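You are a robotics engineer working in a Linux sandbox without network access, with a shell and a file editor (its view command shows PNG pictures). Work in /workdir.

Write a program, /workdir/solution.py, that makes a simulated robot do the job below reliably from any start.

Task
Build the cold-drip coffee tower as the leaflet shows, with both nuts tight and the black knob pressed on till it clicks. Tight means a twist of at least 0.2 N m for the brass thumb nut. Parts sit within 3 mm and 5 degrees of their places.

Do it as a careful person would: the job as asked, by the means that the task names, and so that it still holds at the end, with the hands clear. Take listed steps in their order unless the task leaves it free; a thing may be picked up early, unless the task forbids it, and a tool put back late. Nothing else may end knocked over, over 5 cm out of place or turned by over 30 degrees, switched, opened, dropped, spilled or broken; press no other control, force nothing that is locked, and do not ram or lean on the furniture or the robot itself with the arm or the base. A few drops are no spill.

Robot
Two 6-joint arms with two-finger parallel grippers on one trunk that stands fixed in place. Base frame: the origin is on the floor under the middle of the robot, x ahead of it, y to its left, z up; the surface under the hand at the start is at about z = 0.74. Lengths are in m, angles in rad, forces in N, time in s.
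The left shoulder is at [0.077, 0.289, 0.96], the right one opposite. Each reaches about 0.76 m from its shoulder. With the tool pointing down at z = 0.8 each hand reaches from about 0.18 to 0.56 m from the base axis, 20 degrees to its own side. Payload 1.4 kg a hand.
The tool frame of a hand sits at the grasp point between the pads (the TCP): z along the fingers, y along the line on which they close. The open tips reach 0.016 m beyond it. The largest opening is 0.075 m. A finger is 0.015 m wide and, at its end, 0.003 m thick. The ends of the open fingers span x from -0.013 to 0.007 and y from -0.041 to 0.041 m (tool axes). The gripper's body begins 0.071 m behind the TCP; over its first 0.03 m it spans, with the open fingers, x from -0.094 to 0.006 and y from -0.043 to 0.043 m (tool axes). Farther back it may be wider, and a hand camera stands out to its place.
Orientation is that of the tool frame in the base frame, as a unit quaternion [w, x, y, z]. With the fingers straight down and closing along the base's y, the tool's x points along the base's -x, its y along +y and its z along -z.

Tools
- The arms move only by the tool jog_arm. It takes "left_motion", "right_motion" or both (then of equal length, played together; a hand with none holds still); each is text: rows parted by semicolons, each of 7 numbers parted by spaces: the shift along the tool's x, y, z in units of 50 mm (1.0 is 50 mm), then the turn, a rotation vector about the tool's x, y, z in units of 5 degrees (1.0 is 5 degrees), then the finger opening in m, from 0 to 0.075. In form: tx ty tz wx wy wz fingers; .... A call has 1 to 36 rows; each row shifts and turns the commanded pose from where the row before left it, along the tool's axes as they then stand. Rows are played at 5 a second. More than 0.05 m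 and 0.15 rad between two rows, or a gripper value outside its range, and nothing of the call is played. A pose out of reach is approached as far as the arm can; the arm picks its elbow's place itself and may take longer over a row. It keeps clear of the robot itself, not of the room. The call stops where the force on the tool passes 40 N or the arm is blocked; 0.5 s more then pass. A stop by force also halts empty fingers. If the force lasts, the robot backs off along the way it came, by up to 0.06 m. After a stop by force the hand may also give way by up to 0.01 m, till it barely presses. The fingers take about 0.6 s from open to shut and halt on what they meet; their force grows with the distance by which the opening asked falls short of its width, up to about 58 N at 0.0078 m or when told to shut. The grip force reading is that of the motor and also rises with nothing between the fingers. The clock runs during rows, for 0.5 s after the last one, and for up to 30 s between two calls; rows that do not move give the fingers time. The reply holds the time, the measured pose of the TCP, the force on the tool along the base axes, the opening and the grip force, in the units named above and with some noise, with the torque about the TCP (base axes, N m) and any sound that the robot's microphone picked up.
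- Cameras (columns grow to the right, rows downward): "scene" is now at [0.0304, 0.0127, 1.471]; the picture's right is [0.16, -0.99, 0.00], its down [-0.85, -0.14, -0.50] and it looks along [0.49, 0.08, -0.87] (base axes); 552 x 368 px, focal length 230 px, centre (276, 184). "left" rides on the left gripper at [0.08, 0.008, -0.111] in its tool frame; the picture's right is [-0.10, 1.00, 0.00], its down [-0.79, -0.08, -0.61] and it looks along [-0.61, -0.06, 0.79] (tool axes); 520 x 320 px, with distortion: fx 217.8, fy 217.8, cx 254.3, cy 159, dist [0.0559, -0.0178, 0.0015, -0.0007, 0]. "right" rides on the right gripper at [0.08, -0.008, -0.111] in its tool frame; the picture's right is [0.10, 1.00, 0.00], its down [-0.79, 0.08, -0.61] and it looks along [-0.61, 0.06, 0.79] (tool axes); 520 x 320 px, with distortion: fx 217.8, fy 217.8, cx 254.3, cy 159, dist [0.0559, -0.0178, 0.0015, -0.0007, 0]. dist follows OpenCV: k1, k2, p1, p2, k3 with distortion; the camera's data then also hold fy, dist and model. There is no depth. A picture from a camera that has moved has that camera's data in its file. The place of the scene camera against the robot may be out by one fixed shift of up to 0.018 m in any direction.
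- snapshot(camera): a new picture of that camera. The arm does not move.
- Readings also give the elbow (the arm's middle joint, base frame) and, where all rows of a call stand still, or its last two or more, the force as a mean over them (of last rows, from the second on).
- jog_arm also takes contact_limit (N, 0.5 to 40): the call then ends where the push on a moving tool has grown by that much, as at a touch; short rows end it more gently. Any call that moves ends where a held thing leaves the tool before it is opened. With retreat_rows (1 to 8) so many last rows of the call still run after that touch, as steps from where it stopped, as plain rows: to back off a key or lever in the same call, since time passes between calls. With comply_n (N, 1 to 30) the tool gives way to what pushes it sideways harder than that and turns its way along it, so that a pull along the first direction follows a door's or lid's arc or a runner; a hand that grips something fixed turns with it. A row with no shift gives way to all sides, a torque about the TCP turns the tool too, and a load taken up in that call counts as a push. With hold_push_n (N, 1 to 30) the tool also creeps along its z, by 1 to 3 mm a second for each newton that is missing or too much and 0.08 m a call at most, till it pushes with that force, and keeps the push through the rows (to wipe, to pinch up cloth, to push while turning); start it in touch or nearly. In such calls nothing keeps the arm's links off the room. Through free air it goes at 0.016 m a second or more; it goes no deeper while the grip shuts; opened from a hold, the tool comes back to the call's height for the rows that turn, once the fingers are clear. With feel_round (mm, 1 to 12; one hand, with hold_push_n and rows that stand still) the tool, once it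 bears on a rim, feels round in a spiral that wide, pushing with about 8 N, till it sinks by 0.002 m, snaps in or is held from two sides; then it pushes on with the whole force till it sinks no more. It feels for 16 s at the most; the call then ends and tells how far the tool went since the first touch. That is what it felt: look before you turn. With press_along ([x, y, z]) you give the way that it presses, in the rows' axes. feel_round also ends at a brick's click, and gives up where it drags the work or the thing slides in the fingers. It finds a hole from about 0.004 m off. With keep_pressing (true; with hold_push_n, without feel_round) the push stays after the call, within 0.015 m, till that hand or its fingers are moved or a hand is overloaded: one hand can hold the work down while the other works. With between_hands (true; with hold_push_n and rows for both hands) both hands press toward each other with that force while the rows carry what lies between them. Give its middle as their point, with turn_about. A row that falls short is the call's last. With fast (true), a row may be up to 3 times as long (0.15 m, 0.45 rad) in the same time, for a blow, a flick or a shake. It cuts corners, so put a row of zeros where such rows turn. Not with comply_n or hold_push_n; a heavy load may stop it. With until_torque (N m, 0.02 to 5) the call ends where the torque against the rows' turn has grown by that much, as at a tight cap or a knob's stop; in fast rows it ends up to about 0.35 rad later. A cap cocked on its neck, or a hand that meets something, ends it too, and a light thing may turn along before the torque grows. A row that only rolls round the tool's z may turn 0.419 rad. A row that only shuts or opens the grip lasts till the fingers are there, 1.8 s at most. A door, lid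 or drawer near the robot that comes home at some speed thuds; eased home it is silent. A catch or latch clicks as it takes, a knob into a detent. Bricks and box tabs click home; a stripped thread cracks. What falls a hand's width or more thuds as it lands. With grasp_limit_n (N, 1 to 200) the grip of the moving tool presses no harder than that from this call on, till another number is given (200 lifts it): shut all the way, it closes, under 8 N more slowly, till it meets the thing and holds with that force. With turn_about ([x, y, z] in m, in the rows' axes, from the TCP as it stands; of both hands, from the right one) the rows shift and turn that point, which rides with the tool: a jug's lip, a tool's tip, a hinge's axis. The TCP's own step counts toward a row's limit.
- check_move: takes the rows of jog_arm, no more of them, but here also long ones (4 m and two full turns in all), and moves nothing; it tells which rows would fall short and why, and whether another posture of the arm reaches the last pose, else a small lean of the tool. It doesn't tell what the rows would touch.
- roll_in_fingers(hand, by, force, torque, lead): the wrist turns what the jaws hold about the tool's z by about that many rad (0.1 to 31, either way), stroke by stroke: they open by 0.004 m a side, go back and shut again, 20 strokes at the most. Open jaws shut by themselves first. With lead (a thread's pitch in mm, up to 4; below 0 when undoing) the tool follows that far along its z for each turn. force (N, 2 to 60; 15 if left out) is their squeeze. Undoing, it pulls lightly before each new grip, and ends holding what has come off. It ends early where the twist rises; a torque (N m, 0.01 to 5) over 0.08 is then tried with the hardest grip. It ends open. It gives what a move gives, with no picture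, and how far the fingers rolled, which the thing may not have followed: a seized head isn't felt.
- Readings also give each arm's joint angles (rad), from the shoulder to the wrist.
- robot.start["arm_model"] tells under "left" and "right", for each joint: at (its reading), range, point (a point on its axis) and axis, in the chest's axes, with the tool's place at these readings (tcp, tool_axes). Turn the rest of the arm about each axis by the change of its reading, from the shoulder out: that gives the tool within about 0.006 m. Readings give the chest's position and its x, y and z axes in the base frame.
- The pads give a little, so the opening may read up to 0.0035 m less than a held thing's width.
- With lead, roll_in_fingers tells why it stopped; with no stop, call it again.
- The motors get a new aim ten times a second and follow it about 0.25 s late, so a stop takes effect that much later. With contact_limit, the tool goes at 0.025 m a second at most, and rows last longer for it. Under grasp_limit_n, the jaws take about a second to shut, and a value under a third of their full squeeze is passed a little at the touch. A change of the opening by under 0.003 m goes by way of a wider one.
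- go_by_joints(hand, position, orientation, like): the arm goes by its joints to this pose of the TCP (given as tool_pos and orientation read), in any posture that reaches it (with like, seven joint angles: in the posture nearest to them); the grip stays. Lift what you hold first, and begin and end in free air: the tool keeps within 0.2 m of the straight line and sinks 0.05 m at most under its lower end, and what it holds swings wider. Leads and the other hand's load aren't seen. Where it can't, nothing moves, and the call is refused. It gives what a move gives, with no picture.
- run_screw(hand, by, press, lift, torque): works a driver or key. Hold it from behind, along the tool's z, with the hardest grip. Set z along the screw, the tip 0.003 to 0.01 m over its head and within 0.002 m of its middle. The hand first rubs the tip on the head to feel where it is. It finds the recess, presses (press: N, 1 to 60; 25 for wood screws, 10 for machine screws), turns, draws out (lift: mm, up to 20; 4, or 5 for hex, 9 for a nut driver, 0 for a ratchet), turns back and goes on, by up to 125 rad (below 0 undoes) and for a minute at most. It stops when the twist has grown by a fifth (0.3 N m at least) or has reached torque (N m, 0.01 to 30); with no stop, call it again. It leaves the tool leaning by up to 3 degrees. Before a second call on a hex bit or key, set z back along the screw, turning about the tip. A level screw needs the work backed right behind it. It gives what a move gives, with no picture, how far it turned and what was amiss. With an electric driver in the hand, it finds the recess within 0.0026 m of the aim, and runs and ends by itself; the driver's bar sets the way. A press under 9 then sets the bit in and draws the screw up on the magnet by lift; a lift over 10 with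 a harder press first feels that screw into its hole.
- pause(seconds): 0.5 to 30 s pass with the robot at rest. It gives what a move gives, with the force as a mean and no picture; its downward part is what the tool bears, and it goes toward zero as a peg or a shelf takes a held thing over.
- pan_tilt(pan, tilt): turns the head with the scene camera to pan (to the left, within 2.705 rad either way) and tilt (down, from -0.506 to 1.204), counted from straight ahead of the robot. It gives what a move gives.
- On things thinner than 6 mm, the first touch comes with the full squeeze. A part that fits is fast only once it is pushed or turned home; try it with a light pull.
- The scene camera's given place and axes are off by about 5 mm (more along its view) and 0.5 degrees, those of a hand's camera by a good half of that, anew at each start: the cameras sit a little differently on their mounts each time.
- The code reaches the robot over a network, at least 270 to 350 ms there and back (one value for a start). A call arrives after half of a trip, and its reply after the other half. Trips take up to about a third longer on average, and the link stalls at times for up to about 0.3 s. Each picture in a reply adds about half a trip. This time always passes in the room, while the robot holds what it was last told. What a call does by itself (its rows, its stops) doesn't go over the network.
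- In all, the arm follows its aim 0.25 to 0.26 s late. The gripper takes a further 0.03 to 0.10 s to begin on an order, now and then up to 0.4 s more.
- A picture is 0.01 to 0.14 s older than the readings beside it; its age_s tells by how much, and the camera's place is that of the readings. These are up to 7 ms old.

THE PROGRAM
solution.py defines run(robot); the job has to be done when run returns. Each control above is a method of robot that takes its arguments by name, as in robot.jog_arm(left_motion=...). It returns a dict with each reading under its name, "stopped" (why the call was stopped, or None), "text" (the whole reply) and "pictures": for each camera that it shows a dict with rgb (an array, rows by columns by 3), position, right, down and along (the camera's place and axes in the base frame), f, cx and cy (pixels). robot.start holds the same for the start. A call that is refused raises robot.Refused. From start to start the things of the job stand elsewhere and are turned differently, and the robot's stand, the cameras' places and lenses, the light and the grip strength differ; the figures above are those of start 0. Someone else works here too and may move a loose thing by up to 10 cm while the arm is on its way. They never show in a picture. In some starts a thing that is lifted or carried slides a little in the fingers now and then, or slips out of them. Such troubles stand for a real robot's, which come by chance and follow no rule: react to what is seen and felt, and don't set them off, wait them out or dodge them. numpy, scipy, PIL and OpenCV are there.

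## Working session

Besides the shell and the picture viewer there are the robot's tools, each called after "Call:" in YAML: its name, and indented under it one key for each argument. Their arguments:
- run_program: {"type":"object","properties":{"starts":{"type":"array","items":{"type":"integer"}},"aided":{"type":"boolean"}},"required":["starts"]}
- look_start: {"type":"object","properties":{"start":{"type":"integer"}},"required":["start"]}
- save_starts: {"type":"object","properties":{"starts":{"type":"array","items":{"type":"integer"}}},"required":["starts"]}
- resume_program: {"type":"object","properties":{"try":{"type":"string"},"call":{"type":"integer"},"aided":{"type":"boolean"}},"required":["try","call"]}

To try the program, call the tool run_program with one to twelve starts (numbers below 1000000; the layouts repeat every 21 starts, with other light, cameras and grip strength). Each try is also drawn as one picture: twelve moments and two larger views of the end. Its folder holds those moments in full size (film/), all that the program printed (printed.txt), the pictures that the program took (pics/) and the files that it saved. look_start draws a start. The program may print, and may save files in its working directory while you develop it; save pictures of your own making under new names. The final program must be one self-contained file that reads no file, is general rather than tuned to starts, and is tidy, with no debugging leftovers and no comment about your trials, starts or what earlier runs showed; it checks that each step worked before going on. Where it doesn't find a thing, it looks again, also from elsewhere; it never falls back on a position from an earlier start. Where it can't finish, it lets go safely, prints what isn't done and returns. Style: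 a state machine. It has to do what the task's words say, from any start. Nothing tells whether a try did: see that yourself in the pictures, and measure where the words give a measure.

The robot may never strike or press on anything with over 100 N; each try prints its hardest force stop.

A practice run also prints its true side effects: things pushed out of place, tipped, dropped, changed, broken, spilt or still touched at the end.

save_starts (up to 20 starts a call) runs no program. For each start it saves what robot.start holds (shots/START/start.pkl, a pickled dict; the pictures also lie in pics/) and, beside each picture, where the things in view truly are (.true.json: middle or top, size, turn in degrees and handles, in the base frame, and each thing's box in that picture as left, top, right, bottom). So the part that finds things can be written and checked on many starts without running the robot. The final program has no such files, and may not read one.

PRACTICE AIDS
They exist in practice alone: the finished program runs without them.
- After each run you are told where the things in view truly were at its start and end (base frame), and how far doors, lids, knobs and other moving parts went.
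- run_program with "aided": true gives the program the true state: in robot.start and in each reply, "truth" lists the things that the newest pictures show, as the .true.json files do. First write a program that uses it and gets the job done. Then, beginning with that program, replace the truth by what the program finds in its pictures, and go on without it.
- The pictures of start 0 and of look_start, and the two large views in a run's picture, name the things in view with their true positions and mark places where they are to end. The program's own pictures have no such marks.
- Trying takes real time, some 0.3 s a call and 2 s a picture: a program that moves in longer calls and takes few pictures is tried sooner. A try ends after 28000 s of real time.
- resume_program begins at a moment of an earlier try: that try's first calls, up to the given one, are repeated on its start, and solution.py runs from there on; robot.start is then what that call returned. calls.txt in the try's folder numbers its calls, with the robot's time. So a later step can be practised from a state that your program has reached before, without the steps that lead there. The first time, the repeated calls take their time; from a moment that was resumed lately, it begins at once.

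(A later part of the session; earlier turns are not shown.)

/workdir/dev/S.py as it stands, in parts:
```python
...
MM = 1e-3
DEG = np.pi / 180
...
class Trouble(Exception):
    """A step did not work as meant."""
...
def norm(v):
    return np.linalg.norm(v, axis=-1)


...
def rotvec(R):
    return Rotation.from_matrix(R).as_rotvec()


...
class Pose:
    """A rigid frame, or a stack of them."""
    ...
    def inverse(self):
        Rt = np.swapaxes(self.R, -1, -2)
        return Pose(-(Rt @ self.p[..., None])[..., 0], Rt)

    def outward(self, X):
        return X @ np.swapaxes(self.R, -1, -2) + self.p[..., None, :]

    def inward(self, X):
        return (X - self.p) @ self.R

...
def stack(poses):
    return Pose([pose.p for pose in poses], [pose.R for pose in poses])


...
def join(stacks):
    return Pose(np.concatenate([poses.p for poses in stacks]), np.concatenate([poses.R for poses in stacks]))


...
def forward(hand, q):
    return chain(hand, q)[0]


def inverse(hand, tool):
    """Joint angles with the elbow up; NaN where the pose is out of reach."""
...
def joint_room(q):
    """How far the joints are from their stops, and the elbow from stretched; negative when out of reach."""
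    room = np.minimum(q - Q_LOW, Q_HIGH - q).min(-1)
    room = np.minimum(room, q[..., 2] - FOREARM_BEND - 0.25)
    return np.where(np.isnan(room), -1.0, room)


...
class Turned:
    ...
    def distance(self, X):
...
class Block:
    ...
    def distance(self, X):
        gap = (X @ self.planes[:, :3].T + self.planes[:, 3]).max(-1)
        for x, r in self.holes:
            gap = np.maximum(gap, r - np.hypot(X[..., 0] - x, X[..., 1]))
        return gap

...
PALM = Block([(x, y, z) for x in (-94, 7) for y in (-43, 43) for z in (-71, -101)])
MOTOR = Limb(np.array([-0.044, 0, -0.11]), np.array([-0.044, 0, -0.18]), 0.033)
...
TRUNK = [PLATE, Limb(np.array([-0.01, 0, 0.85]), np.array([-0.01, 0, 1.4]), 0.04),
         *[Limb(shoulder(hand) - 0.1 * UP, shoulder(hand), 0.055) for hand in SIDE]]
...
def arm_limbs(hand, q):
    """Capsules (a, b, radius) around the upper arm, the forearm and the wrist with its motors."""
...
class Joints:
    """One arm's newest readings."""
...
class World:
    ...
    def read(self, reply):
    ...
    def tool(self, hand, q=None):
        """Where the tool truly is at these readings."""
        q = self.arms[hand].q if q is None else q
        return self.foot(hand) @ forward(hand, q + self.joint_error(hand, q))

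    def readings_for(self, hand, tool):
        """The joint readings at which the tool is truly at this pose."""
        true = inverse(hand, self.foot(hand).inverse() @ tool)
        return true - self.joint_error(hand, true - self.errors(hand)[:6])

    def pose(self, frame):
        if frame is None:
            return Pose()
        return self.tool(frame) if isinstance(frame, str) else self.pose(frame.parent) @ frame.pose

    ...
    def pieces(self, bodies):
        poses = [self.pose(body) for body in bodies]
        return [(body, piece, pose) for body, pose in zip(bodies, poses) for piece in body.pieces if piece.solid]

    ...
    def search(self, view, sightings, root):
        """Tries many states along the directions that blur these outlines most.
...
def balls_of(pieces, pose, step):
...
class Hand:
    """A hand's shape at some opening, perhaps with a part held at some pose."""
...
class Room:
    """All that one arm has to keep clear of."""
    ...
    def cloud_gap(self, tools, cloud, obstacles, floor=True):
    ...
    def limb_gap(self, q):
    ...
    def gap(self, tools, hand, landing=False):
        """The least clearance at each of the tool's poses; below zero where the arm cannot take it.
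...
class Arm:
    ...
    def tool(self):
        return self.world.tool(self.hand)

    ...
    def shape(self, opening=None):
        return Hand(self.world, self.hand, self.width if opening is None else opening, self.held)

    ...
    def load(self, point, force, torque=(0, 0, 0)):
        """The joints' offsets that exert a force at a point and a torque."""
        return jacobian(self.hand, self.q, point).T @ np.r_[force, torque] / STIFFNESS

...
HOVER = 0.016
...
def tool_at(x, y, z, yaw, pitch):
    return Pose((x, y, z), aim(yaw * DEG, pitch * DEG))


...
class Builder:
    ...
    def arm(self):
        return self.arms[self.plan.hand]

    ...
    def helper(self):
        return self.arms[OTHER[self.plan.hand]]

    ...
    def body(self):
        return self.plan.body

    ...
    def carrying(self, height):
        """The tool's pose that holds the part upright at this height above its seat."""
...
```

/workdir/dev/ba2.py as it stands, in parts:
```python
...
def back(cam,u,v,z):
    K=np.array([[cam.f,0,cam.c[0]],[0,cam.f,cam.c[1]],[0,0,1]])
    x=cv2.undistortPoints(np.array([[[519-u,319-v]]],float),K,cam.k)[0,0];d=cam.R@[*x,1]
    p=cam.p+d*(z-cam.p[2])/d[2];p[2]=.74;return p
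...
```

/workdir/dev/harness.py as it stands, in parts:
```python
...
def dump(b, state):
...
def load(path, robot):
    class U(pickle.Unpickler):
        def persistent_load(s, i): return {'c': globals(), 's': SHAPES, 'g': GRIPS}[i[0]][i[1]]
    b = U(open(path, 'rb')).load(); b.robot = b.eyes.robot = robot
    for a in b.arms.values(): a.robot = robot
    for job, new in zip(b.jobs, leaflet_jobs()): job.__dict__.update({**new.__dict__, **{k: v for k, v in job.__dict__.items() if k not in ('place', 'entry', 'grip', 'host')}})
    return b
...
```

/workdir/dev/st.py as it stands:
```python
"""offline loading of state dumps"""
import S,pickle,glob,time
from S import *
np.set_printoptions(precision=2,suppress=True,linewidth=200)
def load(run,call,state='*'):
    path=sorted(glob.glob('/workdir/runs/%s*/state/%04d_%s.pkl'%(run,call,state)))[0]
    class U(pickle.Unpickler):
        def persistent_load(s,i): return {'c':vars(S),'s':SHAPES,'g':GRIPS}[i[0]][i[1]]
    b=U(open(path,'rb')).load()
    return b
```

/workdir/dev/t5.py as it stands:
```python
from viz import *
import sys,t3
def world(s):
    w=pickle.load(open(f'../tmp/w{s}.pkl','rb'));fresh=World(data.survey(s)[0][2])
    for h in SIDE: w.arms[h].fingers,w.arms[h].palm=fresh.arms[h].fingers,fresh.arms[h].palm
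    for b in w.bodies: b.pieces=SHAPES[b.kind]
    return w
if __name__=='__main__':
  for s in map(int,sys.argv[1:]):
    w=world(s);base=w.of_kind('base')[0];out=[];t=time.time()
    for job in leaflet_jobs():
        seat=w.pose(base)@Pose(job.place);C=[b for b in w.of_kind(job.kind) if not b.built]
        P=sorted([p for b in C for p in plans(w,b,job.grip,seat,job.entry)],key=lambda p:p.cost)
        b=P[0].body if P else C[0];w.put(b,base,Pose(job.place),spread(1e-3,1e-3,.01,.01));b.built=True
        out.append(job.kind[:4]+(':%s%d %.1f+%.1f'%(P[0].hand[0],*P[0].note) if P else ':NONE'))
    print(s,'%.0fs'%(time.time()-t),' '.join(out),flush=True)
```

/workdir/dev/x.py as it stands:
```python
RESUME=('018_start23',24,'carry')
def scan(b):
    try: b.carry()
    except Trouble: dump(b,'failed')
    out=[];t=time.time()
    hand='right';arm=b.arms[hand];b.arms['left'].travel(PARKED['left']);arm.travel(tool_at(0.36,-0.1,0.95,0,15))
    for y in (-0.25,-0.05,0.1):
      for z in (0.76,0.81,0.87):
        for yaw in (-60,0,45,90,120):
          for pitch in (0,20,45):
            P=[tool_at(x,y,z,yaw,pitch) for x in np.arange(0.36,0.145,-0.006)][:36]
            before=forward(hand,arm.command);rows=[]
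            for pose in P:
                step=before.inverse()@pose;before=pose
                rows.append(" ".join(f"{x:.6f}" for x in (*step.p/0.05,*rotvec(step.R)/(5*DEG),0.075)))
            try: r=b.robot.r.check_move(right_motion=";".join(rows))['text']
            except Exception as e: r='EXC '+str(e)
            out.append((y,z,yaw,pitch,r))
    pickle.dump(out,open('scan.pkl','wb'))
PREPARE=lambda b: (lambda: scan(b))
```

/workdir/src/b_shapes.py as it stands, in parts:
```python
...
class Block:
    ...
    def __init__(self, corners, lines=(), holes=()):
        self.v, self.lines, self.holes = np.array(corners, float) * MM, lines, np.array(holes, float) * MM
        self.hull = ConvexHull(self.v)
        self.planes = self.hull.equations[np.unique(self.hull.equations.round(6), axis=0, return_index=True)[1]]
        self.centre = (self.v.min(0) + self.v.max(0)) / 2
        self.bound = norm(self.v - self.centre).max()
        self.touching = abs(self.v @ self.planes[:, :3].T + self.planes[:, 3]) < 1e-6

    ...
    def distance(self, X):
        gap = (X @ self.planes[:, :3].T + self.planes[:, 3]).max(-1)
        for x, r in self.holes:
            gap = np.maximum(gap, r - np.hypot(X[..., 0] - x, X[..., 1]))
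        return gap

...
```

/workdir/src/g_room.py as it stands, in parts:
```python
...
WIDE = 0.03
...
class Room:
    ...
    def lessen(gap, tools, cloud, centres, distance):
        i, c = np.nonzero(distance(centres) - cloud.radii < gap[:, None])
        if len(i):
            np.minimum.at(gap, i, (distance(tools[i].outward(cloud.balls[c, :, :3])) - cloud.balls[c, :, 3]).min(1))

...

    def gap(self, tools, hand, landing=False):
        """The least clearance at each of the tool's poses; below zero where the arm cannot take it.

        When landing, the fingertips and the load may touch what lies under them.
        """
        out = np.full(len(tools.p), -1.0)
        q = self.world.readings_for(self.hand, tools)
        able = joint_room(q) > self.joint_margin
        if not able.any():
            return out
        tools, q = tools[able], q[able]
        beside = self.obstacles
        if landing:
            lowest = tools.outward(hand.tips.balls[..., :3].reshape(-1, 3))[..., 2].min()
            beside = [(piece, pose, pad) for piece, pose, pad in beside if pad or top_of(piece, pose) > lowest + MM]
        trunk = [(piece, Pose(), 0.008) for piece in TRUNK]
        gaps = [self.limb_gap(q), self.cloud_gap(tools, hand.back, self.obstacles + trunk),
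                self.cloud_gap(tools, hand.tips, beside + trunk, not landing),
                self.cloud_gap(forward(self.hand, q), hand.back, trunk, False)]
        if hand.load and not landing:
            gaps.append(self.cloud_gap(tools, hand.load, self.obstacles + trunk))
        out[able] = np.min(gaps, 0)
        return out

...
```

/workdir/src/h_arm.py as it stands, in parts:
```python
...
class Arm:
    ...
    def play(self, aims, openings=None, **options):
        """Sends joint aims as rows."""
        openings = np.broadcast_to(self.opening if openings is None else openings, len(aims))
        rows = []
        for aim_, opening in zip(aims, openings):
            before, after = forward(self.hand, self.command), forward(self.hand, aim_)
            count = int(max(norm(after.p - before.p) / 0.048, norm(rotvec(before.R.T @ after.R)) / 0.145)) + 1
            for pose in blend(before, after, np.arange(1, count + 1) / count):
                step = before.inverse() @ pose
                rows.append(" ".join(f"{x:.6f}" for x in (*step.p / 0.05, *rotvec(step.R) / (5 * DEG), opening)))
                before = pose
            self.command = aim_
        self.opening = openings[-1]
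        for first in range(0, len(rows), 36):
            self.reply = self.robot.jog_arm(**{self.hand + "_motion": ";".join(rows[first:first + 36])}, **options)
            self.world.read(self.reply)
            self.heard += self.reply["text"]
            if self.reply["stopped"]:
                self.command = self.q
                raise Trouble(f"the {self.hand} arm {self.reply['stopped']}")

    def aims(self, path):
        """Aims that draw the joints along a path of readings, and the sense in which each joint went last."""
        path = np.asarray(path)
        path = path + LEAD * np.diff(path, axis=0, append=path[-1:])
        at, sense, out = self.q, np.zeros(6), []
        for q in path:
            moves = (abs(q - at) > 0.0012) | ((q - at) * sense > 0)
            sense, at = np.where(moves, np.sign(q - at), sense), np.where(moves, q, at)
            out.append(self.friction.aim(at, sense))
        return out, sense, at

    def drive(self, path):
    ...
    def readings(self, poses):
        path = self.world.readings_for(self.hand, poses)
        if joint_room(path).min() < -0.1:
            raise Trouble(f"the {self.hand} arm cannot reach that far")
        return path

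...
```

Call:
resume_program:
  try: "018_start23"
  call: 24
  aided: true

```text
start 23: the program ran to its end; ended at 131 s after 141 calls; force stops 0; side effects: ct mat is still touched; picture: runs/019_start23/film.png
truly, at the start (base frame, m): tower base middle [0.382, 0.078, 0.857], turned -95.0 degrees; cork mat middle [0.272, 0.096, 0.745], turned -72.0 degrees; glass carafe middle [0.384, -0.104, 0.769], turned -91.0 degrees; white funnel lid middle [0.269, -0.02, 0.747], turned -88.0 degrees; wooden pillar middle [0.478, -0.097, 0.793], turned -71.0 degrees; wooden pillar middle [0.494, -0.143, 0.793], turned -71.0 degrees; wooden pillar middle [0.523, -0.082, 0.793], turned -71.0 degrees; wooden pillar middle [0.539, -0.127, 0.793], turned -71.0 degrees; tower shelf middle [0.528, 0.055, 0.745], turned -78.0 degrees; black collar middle [0.216, 0.179, 0.748], turned -96.0 degrees; tower shelf middle [0.508, 0.244, 0.745], turned -70.0 degrees; black collar middle [0.215, 0.248, 0.748], turned -93.0 degrees; amber grounds cylinder middle [0.348, 0.275, 0.773], turned 58.0 degrees; ceramic filter disc middle [0.466, 0.387, 0.761], turned -107.0 degrees; steel drip dish middle [0.217, 0.336, 0.747], turned 90.0 degrees; blue water flask middle [0.291, 0.384, 0.779], turned -92.0 degrees
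truly, at the end (base frame, m): tower base middle [0.383, 0.078, 0.857], turned -95.0 degrees; cork mat middle [0.269, 0.308, 1.075], turned -29.0 degrees; glass carafe middle [0.384, -0.104, 0.769], turned -91.0 degrees; white funnel lid middle [0.269, -0.02, 0.747], turned -88.0 degrees; wooden pillar middle [0.478, -0.097, 0.793], turned -71.0 degrees; wooden pillar middle [0.494, -0.143, 0.793], turned -71.0 degrees; wooden pillar middle [0.523, -0.082, 0.793], turned -71.0 degrees; wooden pillar middle [0.539, -0.127, 0.793], turned -71.0 degrees; tower shelf middle [0.528, 0.055, 0.745], turned -78.0 degrees; black collar middle [0.216, 0.179, 0.748], turned -96.0 degrees; tower shelf middle [0.508, 0.244, 0.745], turned -70.0 degrees; black collar middle [0.215, 0.248, 0.748], turned -93.0 degrees; amber grounds cylinder middle [0.348, 0.275, 0.773], turned 58.0 degrees; ceramic filter disc middle [0.466, 0.387, 0.761], turned -107.0 degrees; steel drip dish middle [0.217, 0.336, 0.747], turned 90.0 degrees; blue water flask middle [0.291, 0.384, 0.779], turned -92.0 degrees
```

```bash
cd /workdir/dev; cat ../runs/019_start23/log.txt | cut -c1-200; ls ../runs/019_start23/state; python3 - <<'E'
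import pickle
o=pickle.load(open('../runs/019_start23/scan.pkl','rb'))
for e in o[:3]+o[50:53]: print(e[:4],e[4][:420].replace('\n',' | '))
E
```

```text
28 68 carry 0.64 [ -2.6   0.4 166.8] [ 5.6 -0.1 20.5] 2.86
30 81 END real 147 cpu 4
0024_<lambda>.pkl
0028_failed.pkl
(-0.25, 0.76, -60, 0) right hand would fall short: row 25, 26, 27, 28, 29, 30, 31, 32, 33, 34, 35, 36 (row 25: the arm would meet the robot's body; short by 0.005 m and 0.0 rad; no clear posture reaches the last pose from here)
(-0.25, 0.76, -60, 20) right hand would fall short: row 20, 21, 22, 23, 24, 25, 26, 27, 28, 29, 30, 31, 32, 33, 34, 35, 36 (row 20: the arm would meet the robot's body; short by 0.005 m and 0.0 rad; no clear posture reaches the last pose from here)
(-0.25, 0.76, -60, 45) right hand would fall short: row 19, 20, 21, 22, 23, 24, 25, 26, 27, 28, 29, 30, 31, 32, 33, 34, 35, 36 (row 19: the arm would meet the robot's body; short by 0.006 m and 0.0 rad; no clear posture reaches the last pose from here)
(-0.05, 0.76, 0, 45) right hand would fall short: row 9, 10, 11, 12, 13, 14, 15, 16, 17, 18, 19, 20, 21, 22, 23, 24, 25, 26, 27, 28, 29, 30, 31, 32, 33, 34, 35, 36 (row 9: the arm would meet the robot's body; short by 0.009 m and 0.0 rad; no clear posture reaches the last pose from here)
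(-0.05, 0.76, 45, 0) right hand would fall short: row 27, 28, 29, 30, 31, 32, 33, 34, 35, 36 (row 27: the arm would meet the robot's body; short by 0.008 m and 0.0 rad; no clear posture reaches the last pose from here)
(-0.05, 0.76, 45, 20) right hand would fall short: row 18, 19, 20, 21, 22, 23, 24, 25, 26, 27, 28, 29, 30, 31, 32, 33, 34, 35, 36 (row 18: the arm would meet the robot's body; short by 0.004 m and 0.0 rad; no clear posture reaches the last pose from here)
```

```bash
cd /workdir/dev; cat > t8.py <<'E'
from st import *
import re
o=pickle.load(open('../runs/019_start23/scan.pkl','rb'))
b=load('019_start23',28,'failed');w=b.world
xs=np.arange(0.36,0.145,-0.006)[:36]
H=Hand(w,'right',0.075);arm=w.arms['right']
parts={'fing':np.vstack([balls_of(f.pieces,Pose((0,s*.0375,0)),.008) for s,f in zip((1,-1),arm.fingers)]),'palm':balls_of([PALM],Pose(),.008),'motor':balls_of([MOTOR],Pose(),.008),'cam':balls_of(arm.palm.pieces[2:3],Pose(),.008)}
D=[]
for y,z,yaw,pitch,r in o:
    m=re.search(r'\(row (\d+): ([^;]*); short by ([\d.]+)',r)
    if not m: continue
    if 'body' not in m[2]: continue
    k=int(m[1])-1
    if k==0: continue
    T=tool_at(xs[k]+min(float(m[3]),.006),y,z,yaw,pitch)
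    g={n:min((p.distance(T.outward(B[:,:3]))-B[:,3]).min() for p in TRUNK)/MM for n,B in parts.items()}
    q=inverse('right',T)
    g['limb']=min(min((p.distance(np.linspace(a,c,8))-rad).min() for p in TRUNK[:2]) for a,c,rad in arm_limbs('right',q)[2:])/MM
    D.append((y,z,yaw,pitch,T))
    print(y,z,yaw,pitch,'%.3f'%T.p[0],m[3],' '.join('%s %.0f'%kv for kv in g.items()))
pickle.dump(D,open('../tmp/scan.pkl','wb'))
print(set(re.findall(r'\(row \d+: ([^;]*);',' '.join(e[4] for e in o))))
E
python3 t8.py | awk 'NR%2==0 || /\{/'
```

```text
-0.25 0.76 -60 20 0.251 0.005 fing 26 palm 38 motor 54 cam 6 limb 52
-0.25 0.76 0 0 0.203 0.005 fing 38 palm 41 motor 59 cam -7 limb 56
-0.25 0.76 0 45 0.318 0.009 fing 102 palm 87 motor 35 cam -4 limb 33
-0.25 0.76 45 20 0.262 0.004 fing 42 palm 48 motor 61 cam 4 limb 57
-0.25 0.76 90 0 0.228 0.006 fing 12 palm 30 motor 40 cam 59 limb 40
-0.25 0.76 90 45 0.228 0.006 fing 12 palm 30 motor 40 cam 59 limb 37
-0.25 0.76 120 20 0.252 0.006 fing 10 palm 28 motor 62 cam 143 limb 69
-0.25 0.81 -60 20 0.228 0.007 fing 8 palm 24 motor 45 cam 22 limb 93
-0.25 0.81 0 0 0.214 0.004 fing 49 palm 52 motor 70 cam 3 limb 90
-0.25 0.81 0 45 0.323 0.005 fing 107 palm 92 motor 67 cam 1 limb 73
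-0.25 0.81 45 20 0.222 0.008 fing 7 palm 24 motor 45 cam 14 limb 95
-0.25 0.81 90 0 0.222 0.009 fing 9 palm 31 motor 37 cam 59 limb 84
-0.25 0.81 90 45 0.228 0.006 fing 12 palm 30 motor 40 cam 59 limb 73
-0.25 0.81 120 20 0.228 0.006 fing 12 palm 36 motor 45 cam 119 limb 95
-0.25 0.87 -60 20 0.198 0.009 fing 7 palm 47 motor 62 cam 82 limb 151
-0.25 0.87 0 20 0.257 0.005 fing 74 palm 84 motor 105 cam 9 limb 155
-0.25 0.87 45 0 0.196 0.004 fing 7 palm 71 motor 97 cam 10 limb 144
-0.25 0.87 45 45 0.204 0.008 fing 16 palm 10 motor 14 cam -2 limb 133
-0.25 0.87 90 20 0.204 0.007 fing 8 palm 46 motor 68 cam 82 limb 155
-0.25 0.87 120 0 0.203 0.005 fing 9 palm 51 motor 63 cam 119 limb 144
-0.05 0.76 -60 0 0.221 0.005 fing 9 palm 25 motor 55 cam 9 limb 52
-0.05 0.76 0 0 0.172 0.004 fing 7 palm 10 motor 28 cam 9 limb 40
-0.05 0.76 0 45 0.318 0.009 fing 102 palm 87 motor 35 cam -4 limb 38
-0.05 0.76 45 20 0.262 0.004 fing 42 palm 48 motor 61 cam 4 limb 58
-0.05 0.76 90 0 0.228 0.006 fing 12 palm 30 motor 40 cam 59 limb 40
-0.05 0.76 90 45 0.228 0.006 fing 12 palm 30 motor 40 cam 59 limb 33
-0.05 0.76 120 20 0.252 0.006 fing 10 palm 28 motor 62 cam 143 limb 67
-0.05 0.81 -60 0 0.219 0.003 fing 9 palm 31 motor 53 cam 59 limb 84
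-0.05 0.81 0 20 0.186 0.008 fing 6 palm 24 motor 45 cam 22 limb 90
-0.05 0.81 45 0 0.209 0.005 fing 8 palm 31 motor 52 cam 59 limb 84
-0.05 0.81 45 45 0.276 0.007 fing 40 palm 37 motor 51 cam 1 limb 73
-0.05 0.81 90 20 0.226 0.004 fing 11 palm 28 motor 45 cam 57 limb 95
-0.05 0.81 120 0 0.256 0.004 fing 10 palm 31 motor 46 cam 130 limb 84
-0.05 0.81 120 45 0.214 0.004 fing 13 palm 35 motor 49 cam 117 limb 73
-0.05 0.87 0 0 0.172 0.004 fing 9 palm 91 motor 97 cam 50 limb 132
-0.05 0.87 0 45 0.160 0.004 fing 7 palm 54 motor 16 cam 1 limb 5
-0.05 0.87 45 20 0.192 0.008 fing 7 palm 84 motor 105 cam 82 limb 102
-0.05 0.87 90 0 0.204 0.007 fing 9 palm 91 motor 97 cam 119 limb 109
-0.05 0.87 90 45 0.204 0.007 fing 8 palm 65 motor 96 cam 35 limb 133
-0.05 0.87 120 20 0.204 0.007 fing 9 palm 84 motor 105 cam 95 limb 132
0.1 0.76 0 0 0.172 0.004 fing 7 palm 10 motor 28 cam 9 limb 40
0.1 0.76 0 45 0.318 0.009 fing 102 palm 87 motor 35 cam -4 limb 39
0.1 0.76 45 45 0.276 0.007 fing 40 palm 37 motor 29 cam 1 limb 24
0.1 0.76 90 20 0.228 0.006 fing 12 palm 30 motor 40 cam 59 limb 45
0.1 0.76 120 0 0.264 0.007 fing 8 palm 25 motor 54 cam 138 limb 51
0.1 0.76 120 45 0.228 0.008 fing 9 palm 28 motor 63 cam 131 limb 71
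0.1 0.81 0 20 0.186 0.008 fing 6 palm 24 motor 45 cam 22 limb 62
0.1 0.81 45 20 0.222 0.008 fing 7 palm 24 motor 45 cam 22 limb 88
0.1 0.81 90 20 0.227 0.005 fing 12 palm 29 motor 45 cam 58 limb 95
0.1 0.81 120 0 0.256 0.004 fing 10 palm 31 motor 46 cam 130 limb 84
0.1 0.81 120 45 0.214 0.004 fing 13 palm 35 motor 49 cam 117 limb 73
0.1 0.87 0 45 0.160 0.004 fing 7 palm 65 motor 51 cam 22 limb -6
0.1 0.87 45 45 0.191 0.005 fing 8 palm 65 motor 64 cam 22 limb 35
0.1 0.87 90 45 0.204 0.007 fing 8 palm 65 motor 96 cam 35 limb 101
0.1 0.87 120 45 0.204 0.006 fing 9 palm 65 motor 96 cam 107 limb 124
{'joint 6 at its end (1 is at the shoulder)', "the arm would meet the robot's body", 'joint 4 at its end (1 is at the shoulder)', "the arm can't take that pose from this posture"}
```

```bash
cd /workdir/dev; cat > t6.py <<'E'
from st import *
b=load('019_start23',28,'failed')
w=b.world;arm=b.arm;job=b.job
room,hand=Room(w,arm.hand),arm.shape()
goal=b.carrying(job.entry+HOVER)
print(room.gap(stack([arm.tool,goal]),hand)/MM, b.body.pose.p/MM, rotvec(b.body.pose.R@b.plan.hold.R)/DEG, b.plan.hold.inverse().p/MM)
print(w.pose(b.base).inward(goal.p)/MM, w.pose(b.base).yaw/DEG,b.plan.leave_yaw/DEG, goal.R[:,1], w.pose(b.body).tilt/DEG)
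print(np.sqrt(np.diag(w.P)[b.body.slot:b.body.slot+6])/MM)
for d in range(-8,9,2):
    b.plan.leave_yaw+=d*DEG;print(d,room.gap(stack([b.carrying(h) for h in (0,.005,.021,.06)]),hand,True)/MM);b.plan.leave_yaw-=d*DEG
E
python3 t6.py; python3 show.py 019_start23 27-28; python3 - <<'E'
import pickle
r=pickle.load(open('/workdir/runs/018_start22/rec.pkl','rb'))
print(r[82][2]['text']); print(r[82][1]); print(r[82][2]['stopped'])
E
```

```text
[-15.27 -34.53] [ 5.63 -0.13 20.46] [-13.76   3.32 -46.33] [ 3.89 -0.   20.59]
[ 0.06  1.13 60.19] 83.76914082879576 -5.956009520043189 [0.1  0.99 0.  ] 2.8626432320902238
[ 0.26  0.15  0.32  5.67  4.54 11.46]
-8 [-29.54 -25.93 -35.27 -23.1 ]
-6 [-29.39 -26.18 -35.09 -23.36]
-4 [-29.24 -26.42 -34.9  -23.62]
-2 [-29.09 -26.66 -34.71 -23.87]
0 [-28.94 -26.89 -34.53 -23.92]
2 [-28.8  -27.12 -34.35 -23.38]
4 [-28.66 -27.34 -34.16 -22.82]
6 [-28.53 -27.56 -33.99 -22.23]
8 [-28.4  -27.78 -33.81 -21.62]
time: 208.6
left_tool_pos: [0.2319, -0.0556, 0.8136]
left_orientation: [0.108, 0.698, 0.699, -0.116]
left_wrist_force: [0.2, 0.7, 1.8]
left_torque: [0.07, -0.02, 0.0]
left_opening: 0.075
left_grasp_force: 0.1
left_joint angles: [1.103, 0.522, 0.0, 1.841, 0.496, 1.419, -0.445]
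left_elbow: [0.1279, 0.1635, 1.1878]
left hand out of reach, approached as far as the arm can: row 7 (row 7: the arm would meet the robot's body; short by 0.009 m and 0.0 rad)
right_tool_pos: [0.2977, -0.4238, 1.0679]
right_orientation: [0.162, -0.023, 0.987, 0.003]
right_wrist_force: [0.3, 0.0, -0.6]
right_torque: [-0.01, 0.01, 0.0]
right_opening: 0.0628
right_grasp_force: 0.0
right_joint angles: [-0.501, -0.072, 0.0, 1.529, 1.403, 1.405, -0.525]
right_elbow: [0.0602, -0.2982, 1.2221]
left joints allow a turn about the tool's z of: [0.0, -2.618]
chest position: [0.0, -0.0001, 0.9599]
chest axes: [[1.0, 0.0, 0.0], [0.0, 1.0, 0.0], [0.0, 0.0, 1.0]]
head pan, tilt: [0.239, 1.18]
{'left_motion': '-0.033622 -0.005150 0.444884 0.058426 -0.318549 -0.146991 0.073600;0.105020 -0.080356 0.314737 0.079254 0.063860 0.078337 0.073600;0.101085 -0.013482 0.236467 0.037767 0.047522 -0.012395 0.073600;0.058547 -0.000885 0.186361 0.009809 -0.008124 -0.002441 0.073600;0.052263 0.000726 0.175906 0.006150 -0.014802 -0.001163 0.073600;0.048602 0.001907 0.171150 0.003528 -0.020078 -0.000221 0.073600;0.060490 -0.003546 0.168240 0.015459 0.007999 -0.004766 0.073600;0.126781 -0.037455 0.133139 0.088643 0.183454 -0.032846 0.073600;0.000000 0.000000 0.000000 0.000000 0.000000 0.000000 0.073600;0.000000 0.000000 0.000000 0.000000 0.000000 0.000000 0.073600;-0.117944 0.157261 -0.171252 -0.260089 -0.134147 0.118464 0.073600'}
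None
```

View /workdir/tmp/a.png

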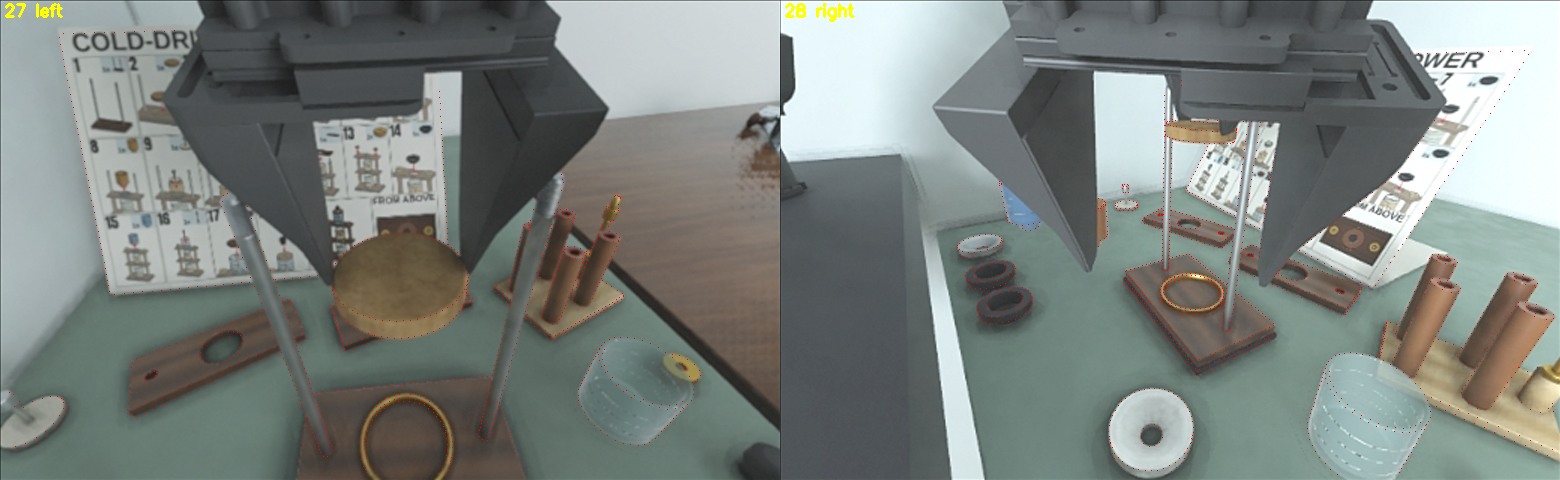

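```bash
cd /workdir/dev; cat > why.py <<'E'
from st import *
def why(room,P,hand,lim=0.006):
    for nm in ('tips','back','load'):
        if getattr(hand,nm) is None: continue
        for o in room.obstacles+[(p,Pose(),0.008) for p in TRUNK]:
            g=room.cloud_gap(P,getattr(hand,nm),[o],False)
            if g.min()<lim: print(nm,type(o[0]).__name__,o[2],o[1].p+o[1].R@o[0].centre,g/MM)
    q=room.world.readings_for(room.hand,P)
    print('limb',room.limb_gap(q)/MM,'joint',joint_room(q),q)
E
cat > t6.py <<'E'
from why import *
b=load('019_start23',28,'failed')
w=b.world;arm=b.arm;job=b.job
room,hand=Room(w,arm.hand),arm.shape()
goal=b.carrying(job.entry+HOVER)
why(room,stack([arm.tool,goal]),hand)
print(b.helper.tool.p,b.helper.q)
why(Room(w,'right'),stack([b.helper.tool]),b.helper.shape(),.03)
E
python3 t6.py
```

```text
back Turned 0.0 [0.38 0.01 0.87] [14.99  3.5 ]
back Turned 0.0 [0.4  0.13 0.87] [14.71  4.  ]
back Block 0.008 [ 0.24 -0.01  0.97] [-7.56 30.  ]
back Block 0.008 [ 0.31 -0.08  0.97] [-15.27  30.  ]
limb [ 23.26 -34.53] joint [0.42 1.01] [[0.59 0.43 1.42 1.11 1.69 0.47]
 [0.6  0.57 1.82 0.52 1.71 0.47]]
[ 0.27 -0.06  0.91] [ 0.93 -0.01  2.13  0.54  1.62  0.1 ]
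back Block 0.008 [0.41 0.02 1.  ] [23.31]
limb [26.33] joint [0.93] [[ 0.93 -0.01  2.13  0.54  1.62  0.1 ]]
```

```bash
cd /workdir/dev; cat >> t6.py <<'E'
B=hand.back.balls.reshape(-1,4);X=arm.tool.outward(B[:,:3])
for o in room.obstacles:
    d=o[0].distance(o[1].inward(X))-B[:,3]
    if d.min()<0.004 and o[2]: print(d.min(),B[d.argmin()],X[d.argmin()],o[1].inward(X[d.argmin()]),o[0].v/MM,o[0].planes)
E
python3 t6.py | tail -n +10
```

```text
0.00044377667315590244 [ 0.09  0.01 -0.12  0.02] [0.27 0.09 1.04] [-0.15  0.06 -0.07] [[-48.    0.  -40. ]
 [-48.   16.5 -40. ]
 [  8.4   0.  -40. ]
 [  8.4  16.5 -40. ]
 [-86.    0.  -51. ]
 [-86.   22.  -51. ]
 [  8.5   0.  -51. ]
 [  8.5  22.  -51. ]] [[-0.28 -0.    0.96  0.03]
 [ 0.   -1.   -0.   -0.  ]
 [-0.   -0.   -1.   -0.05]
 [-0.   -0.    1.    0.04]
 [ 0.    0.89  0.45  0.  ]
 [ 1.    0.    0.01 -0.01]]
-0.0072665656398945185 [-0.04  0.   -0.11  0.03] [0.4  0.07 1.06] [-0.23  0.02 -0.07] [[-48.   -0.  -40. ]
 [-48.  -16.5 -40. ]
 [  8.4  -0.  -40. ]
 [  8.4 -16.5 -40. ]
 [-86.   -0.  -51. ]
 [-86.  -22.  -51. ]
 [  8.5  -0.  -51. ]
 [  8.5 -22.  -51. ]] [[-0.28  0.    0.96  0.03]
 [-0.   -0.89  0.45  0.  ]
 [ 0.    0.   -1.   -0.05]
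 [ 0.    0.    1.    0.04]
 [-0.    1.    0.   -0.  ]
 [ 1.   -0.    0.01 -0.01]]
```

```bash
cd /workdir; python3 - <<'E'
s=open('src/b_shapes.py').read()
s=s.replace('''        gap = (X @ self.planes[:, :3].T + self.planes[:, 3]).max(-1)
''','''        gap = (X @ self.planes[:, :3].T + self.planes[:, 3]).max(-1)
        gap = np.where(gap > 0, np.maximum(gap, norm(np.maximum(abs(X - self.centre) - self.half, 0))), gap)
''')
s=s.replace('''        self.centre = (self.v.min(0) + self.v.max(0)) / 2
        self.bound = norm(self.v''','''        self.centre, self.half = (self.v.min(0) + self.v.max(0)) / 2, np.ptp(self.v, axis=0) / 2
        self.bound = norm(self.v''')
open('src/b_shapes.py','w').write(s)
s=open('src/g_room.py').read()
s=s.replace('''                self.cloud_gap(forward(self.hand, q), hand.back, trunk, False)]''','''                self.keep_out_gap(q, hand)]''')
s=s.replace('''    def gap(self, tools, hand, landing=False):''','''    def keep_out_gap(self, q, hand):
        """The robot halts near its own body; this counts by half, since the aims run ahead of the readings."""
        tools, gap = forward(self.hand, q), np.full(len(q), 2 * WIDE)
        for piece in TRUNK:
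            self.lessen(gap, tools, hand.back, tools.outward(hand.back.centres), lambda X: piece.distance(X) - 0.01)
        return gap / 2

    def gap(self, tools, hand, landing=False):''')
open('src/g_room.py','w').write(s)
s=open('src/h_arm.py').read()
s=s.replace('''                raise Trouble(f"the {self.hand} arm {self.reply['stopped']}")
''','''                raise Trouble(f"the {self.hand} arm {self.reply['stopped']}")
            if "out of reach" in self.reply["text"]:
                self.anchor()
                raise Trouble(f"the {self.hand} arm fell short")

    def anchor(self):
        """Makes the commanded pose a known one again, after a row fell short."""
        self.command = self.q
        tool = forward(self.hand, self.q)
        self.reply = self.robot.go_by_joints(hand=self.hand, position=tool.p.tolist(), like=np.insert(self.q, 2, 0).tolist(),
                                             orientation=np.roll(Rotation.from_matrix(tool.R).as_quat(), 1).tolist())
        self.world.read(self.reply)
''')
open('src/h_arm.py','w').write(s)
s=open('dev/harness.py').read()
s=s.replace("    for job, new in zip","    for a in b.world.arms.values():\n        f = Joints('left' if a is b.world.arms['left'] else 'right')\n        for x, y in zip(a.fingers + [a.palm], f.fingers + [f.palm]): x.pieces = y.pieces\n    for job, new in zip")
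open('dev/harness.py','w').write(s)
E
cd dev; echo "UNTIL=lambda b,s: s=='choose' and b.jobs[12].body is not None" > x.py; python3 build.py harness.py x.py; (python3 t5.py 0 1 2 3 4 5 6 7 8 9 > ../tmp/o1.txt &  python3 t5.py 10 11 12 13 14 15 16 17 18 19 > ../tmp/o2.txt; wait); cat ../tmp/o1.txt ../tmp/o2.txt | python3 -c "
import sys,re
for l in sys.stdin:
    print(l.split()[0],[m[0] for m in re.finditer(r'\w+:(NONE|\S+ ([\d.]+)\+([\d.]+))',l) if m[1]=='NONE' or float(m[2])>3.5 or float(m[3])>7])"
```

```text
0 []
1 ['dish:l-10 11.3+0.7']
2 ['nut:NONE', 'coll:l40 10.6+0.3']
3 ['ambe:NONE']
4 []
5 ['coll:NONE']
6 ['dish:NONE']
7 []
8 []
9 []
10 ['dish:NONE']
11 []
12 ['filt:l40 3.6+1.9']
13 []
14 []
15 []
16 []
17 []
18 []
19 ['shel:l30 6.6+0.4']
```

Call:
run_program:
  starts: [21,23,25,28]
  aided: true

```text
start 21: the program ran to its end; ended at 174 s after 71 calls; force stops 0; side effects: ct carafe is still touched; ct base is still touched; picture: runs/020_start21/film.png
truly, at the start (base frame, m): tower base middle [0.447, 0.053, 0.857], turned -84.0 degrees; cork mat middle [0.326, 0.053, 0.745], turned 98.0 degrees; glass carafe middle [0.385, -0.086, 0.769], turned 160.0 degrees; white funnel lid middle [0.274, -0.028, 0.747], turned -94.0 degrees; wooden pillar middle [0.533, -0.079, 0.793], turned -89.0 degrees; wooden pillar middle [0.534, -0.127, 0.793], turned -89.0 degrees; wooden pillar middle [0.581, -0.078, 0.793], turned -89.0 degrees; wooden pillar middle [0.582, -0.126, 0.793], turned -89.0 degrees; tower shelf middle [0.558, 0.059, 0.745], turned -94.0 degrees; black collar middle [0.259, 0.155, 0.748], turned -44.0 degrees; tower shelf middle [0.553, 0.251, 0.745], turned -89.0 degrees; black collar middle [0.276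, 0.255, 0.748], turned -110.0 degrees; amber grounds cylinder middle [0.366, 0.228, 0.773], turned 26.0 degrees; ceramic filter disc middle [0.292, 0.341, 0.761], turned 8.0 degrees; steel drip dish middle [0.458, 0.315, 0.747], turned 67.0 degrees; blue water flask middle [0.553, 0.391, 0.779], turned 3.0 degrees
truly, at the end (base frame, m): tower base middle [0.444, -0.066, 0.857], turned -127.0 degrees; cork mat middle [0.443, -0.066, 0.763], turned 109.0 degrees; glass carafe middle [0.434, 0.053, 0.818], turned -142.0 degrees; white funnel lid middle [0.274, -0.028, 0.747], turned -94.0 degrees; wooden pillar middle [0.512, -0.146, 0.793], turned -62.0 degrees; wooden pillar middle [0.535, -0.188, 0.793], turned -61.0 degrees; wooden pillar middle [0.553, -0.122, 0.793], turned -60.0 degrees; wooden pillar middle [0.577, -0.164, 0.793], turned -60.0 degrees; tower shelf middle [0.586, 0.048, 0.745], turned -94.0 degrees; black collar middle [0.259, 0.155, 0.748], turned -44.0 degrees; tower shelf middle [0.553, 0.251, 0.745], turned -89.0 degrees; black collar middle [0.276, 0.255, 0.748], turned -110.0 degrees; amber grounds cylinder middle [0.366, 0.228, 0.773], turned 26.0 degrees; ceramic filter disc middle [0.292, 0.341, 0.761], turned 8.0 degrees; steel drip dish middle [0.458, 0.315, 0.747], turned 67.0 degrees; blue water flask middle [0.553, 0.391, 0.779], turned 3.0 degrees
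<run_path>.Trouble: no clear route for the left arm

start 23: the program ran to its end; ended at 134 s after 50 calls; force stops 0; side effects: ct base is still touched; picture: runs/020_start23/film.png
truly, at the start (base frame, m): tower base middle [0.382, 0.078, 0.857], turned -95.0 degrees; cork mat middle [0.272, 0.096, 0.745], turned -72.0 degrees; glass carafe middle [0.384, -0.104, 0.769], turned -91.0 degrees; white funnel lid middle [0.269, -0.02, 0.747], turned -88.0 degrees; wooden pillar middle [0.478, -0.097, 0.793], turned -71.0 degrees; wooden pillar middle [0.494, -0.143, 0.793], turned -71.0 degrees; wooden pillar middle [0.523, -0.082, 0.793], turned -71.0 degrees; wooden pillar middle [0.539, -0.127, 0.793], turned -71.0 degrees; tower shelf middle [0.528, 0.055, 0.745], turned -78.0 degrees; black collar middle [0.216, 0.179, 0.748], turned -96.0 degrees; tower shelf middle [0.508, 0.244, 0.745], turned -70.0 degrees; black collar middle [0.215, 0.248, 0.748], turned -93.0 degrees; amber grounds cylinder middle [0.348, 0.275, 0.773], turned 58.0 degrees; ceramic filter disc middle [0.466, 0.387, 0.761], turned -107.0 degrees; steel drip dish middle [0.217, 0.336, 0.747], turned 90.0 degrees; blue water flask middle [0.291, 0.384, 0.779], turned -92.0 degrees
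truly, at the end (base frame, m): tower base middle [0.328, -0.1, 0.901], turned -104.0 degrees; cork mat middle [0.374, -0.109, 0.819], turned -23.0 degrees; glass carafe middle [0.406, -0.118, 0.769], turned -87.0 degrees; white funnel lid middle [0.269, -0.02, 0.747], turned -88.0 degrees; wooden pillar middle [0.478, -0.097, 0.793], turned -71.0 degrees; wooden pillar middle [0.494, -0.143, 0.793], turned -71.0 degrees; wooden pillar middle [0.523, -0.082, 0.793], turned -71.0 degrees; wooden pillar middle [0.539, -0.127, 0.793], turned -71.0 degrees; tower shelf middle [0.528, 0.055, 0.745], turned -78.0 degrees; black collar middle [0.216, 0.179, 0.748], turned -96.0 degrees; tower shelf middle [0.508, 0.244, 0.745], turned -70.0 degrees; ceramic filter disc middle [0.466, 0.387, 0.761], turned -107.0 degrees; blue water flask middle [0.291, 0.384, 0.779], turned -92.0 degrees; brass valve needle middle [0.528, -0.169, 0.808], turned -71.0 degrees; wooden flask lid middle [0.252, -0.129, 0.746], turned -119.0 degrees; brass thumb nut middle [0.402, -0.175, 0.746], turned -41.0 degrees
<run_path>.Trouble: the part is not where it was

start 25: the program ran to its end; ended at 136 s after 51 calls; force stops 0; side effects: ct mat is still touched; ct base is still touched; picture: runs/020_start25/film.png
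truly, at the start (base frame, m): tower base middle [0.446, 0.099, 0.857], turned -86.0 degrees; cork mat middle [0.293, 0.05, 0.745], turned -128.0 degrees; glass carafe middle [0.386, -0.054, 0.769], turned 7.0 degrees; white funnel lid middle [0.287, -0.05, 0.747], turned -92.0 degrees; wooden pillar middle [0.527, -0.093, 0.793], turned -90.0 degrees; wooden pillar middle [0.527, -0.141, 0.793], turned -90.0 degrees; wooden pillar middle [0.575, -0.093, 0.793], turned -90.0 degrees; wooden pillar middle [0.575, -0.141, 0.793], turned -90.0 degrees; tower shelf middle [0.552, 0.034, 0.745], turned -92.0 degrees; black collar middle [0.3, 0.161, 0.748], turned -44.0 degrees; tower shelf middle [0.576, 0.209, 0.745], turned -83.0 degrees; black collar middle [0.282, 0.359, 0.748], turned 138.0 degrees; amber grounds cylinder middle [0.414, 0.354, 0.773], turned -14.0 degrees; ceramic filter disc middle [0.453, 0.244, 0.761], turned 2.0 degrees; steel drip dish middle [0.539, 0.345, 0.747], turned 56.0 degrees; blue water flask middle [0.348, 0.261, 0.779], turned -108.0 degrees
truly, at the end (base frame, m): tower base middle [0.34, -0.002, 0.868], turned -139.0 degrees; cork mat middle [0.379, -0.046, 0.795], turned -127.0 degrees; glass carafe middle [0.423, -0.095, 0.769], turned 7.0 degrees; white funnel lid middle [0.287, -0.05, 0.747], turned -92.0 degrees; wooden pillar middle [0.527, -0.093, 0.793], turned -90.0 degrees; wooden pillar middle [0.527, -0.141, 0.793], turned -90.0 degrees; wooden pillar middle [0.575, -0.093, 0.793], turned -90.0 degrees; wooden pillar middle [0.575, -0.141, 0.793], turned -90.0 degrees; tower shelf middle [0.552, 0.034, 0.745], turned -92.0 degrees; black collar middle [0.3, 0.161, 0.748], turned -44.0 degrees; tower shelf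 middle [0.576, 0.209, 0.745], turned -83.0 degrees; black collar middle [0.282, 0.359, 0.748], turned 138.0 degrees; steel drip dish middle [0.539, 0.345, 0.747], turned 56.0 degrees; blue water flask middle [0.348, 0.261, 0.779], turned -108.0 degrees; brass valve needle middle [0.551, -0.177, 0.808], turned -90.0 degrees; wooden flask lid middle [0.265, -0.149, 0.746], turned 60.0 degrees
<run_path>.Trouble: the part is not where it was

start 28: the program ran to its end; ended at 128 s after 50 calls; force stops 0; side effects: ct base is still touched; picture: runs/020_start28/film.png
truly, at the start (base frame, m): tower base middle [0.435, 0.132, 0.857], turned -93.0 degrees; cork mat middle [0.298, 0.106, 0.745], turned -116.0 degrees; glass carafe middle [0.401, -0.039, 0.769], turned -102.0 degrees; white funnel lid middle [0.269, 0.007, 0.747], turned 116.0 degrees; wooden pillar middle [0.482, -0.013, 0.793], turned -84.0 degrees; wooden pillar middle [0.487, -0.061, 0.793], turned -84.0 degrees; wooden pillar middle [0.53, -0.008, 0.793], turned -84.0 degrees; wooden pillar middle [0.535, -0.056, 0.793], turned -84.0 degrees; tower shelf middle [0.539, 0.141, 0.745], turned -91.0 degrees; black collar middle [0.272, 0.214, 0.748], turned -91.0 degrees; tower shelf middle [0.557, 0.346, 0.745], turned 85.0 degrees; black collar middle [0.322, 0.28, 0.748], turned -90.0 degrees; amber grounds cylinder middle [0.437, 0.29, 0.773], turned -52.0 degrees; ceramic filter disc middle [0.475, 0.429, 0.761], turned 6.0 degrees; steel drip dish middle [0.3, 0.4, 0.747], turned 152.0 degrees; blue water flask middle [0.386, 0.387, 0.779], turned -82.0 degrees
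truly, at the end (base frame, m): tower base middle [0.355, 0.005, 0.875], turned -132.0 degrees; cork mat middle [0.396, -0.031, 0.798], turned -114.0 degrees; glass carafe middle [0.442, -0.074, 0.769], turned -98.0 degrees; white funnel lid middle [0.269, 0.007, 0.747], turned 116.0 degrees; wooden pillar middle [0.49, -0.017, 0.793], turned -87.0 degrees; wooden pillar middle [0.493, -0.066, 0.793], turned -87.0 degrees; wooden pillar middle [0.538, -0.015, 0.793], turned -87.0 degrees; wooden pillar middle [0.541, -0.063, 0.793], turned -87.0 degrees; tower shelf middle [0.539, 0.141, 0.745], turned -91.0 degrees; black collar middle [0.272, 0.214, 0.748], turned -91.0 degrees; tower shelf middle [0.557, 0.346, 0.745], turned 85.0 degrees; black collar middle [0.322, 0.28, 0.748], turned -90.0 degrees; brass valve needle middle [0.519, -0.1, 0.808], turned -87.0 degrees; wooden flask lid middle [0.241, -0.097, 0.746], turned -138.0 degrees; brass thumb nut middle [0.331, -0.142, 0.746], turned 14.0 degrees; brass thumb nut middle [0.33, -0.098, 0.746], turned -165.0 degrees
<run_path>.Trouble: the part is not where it was
```

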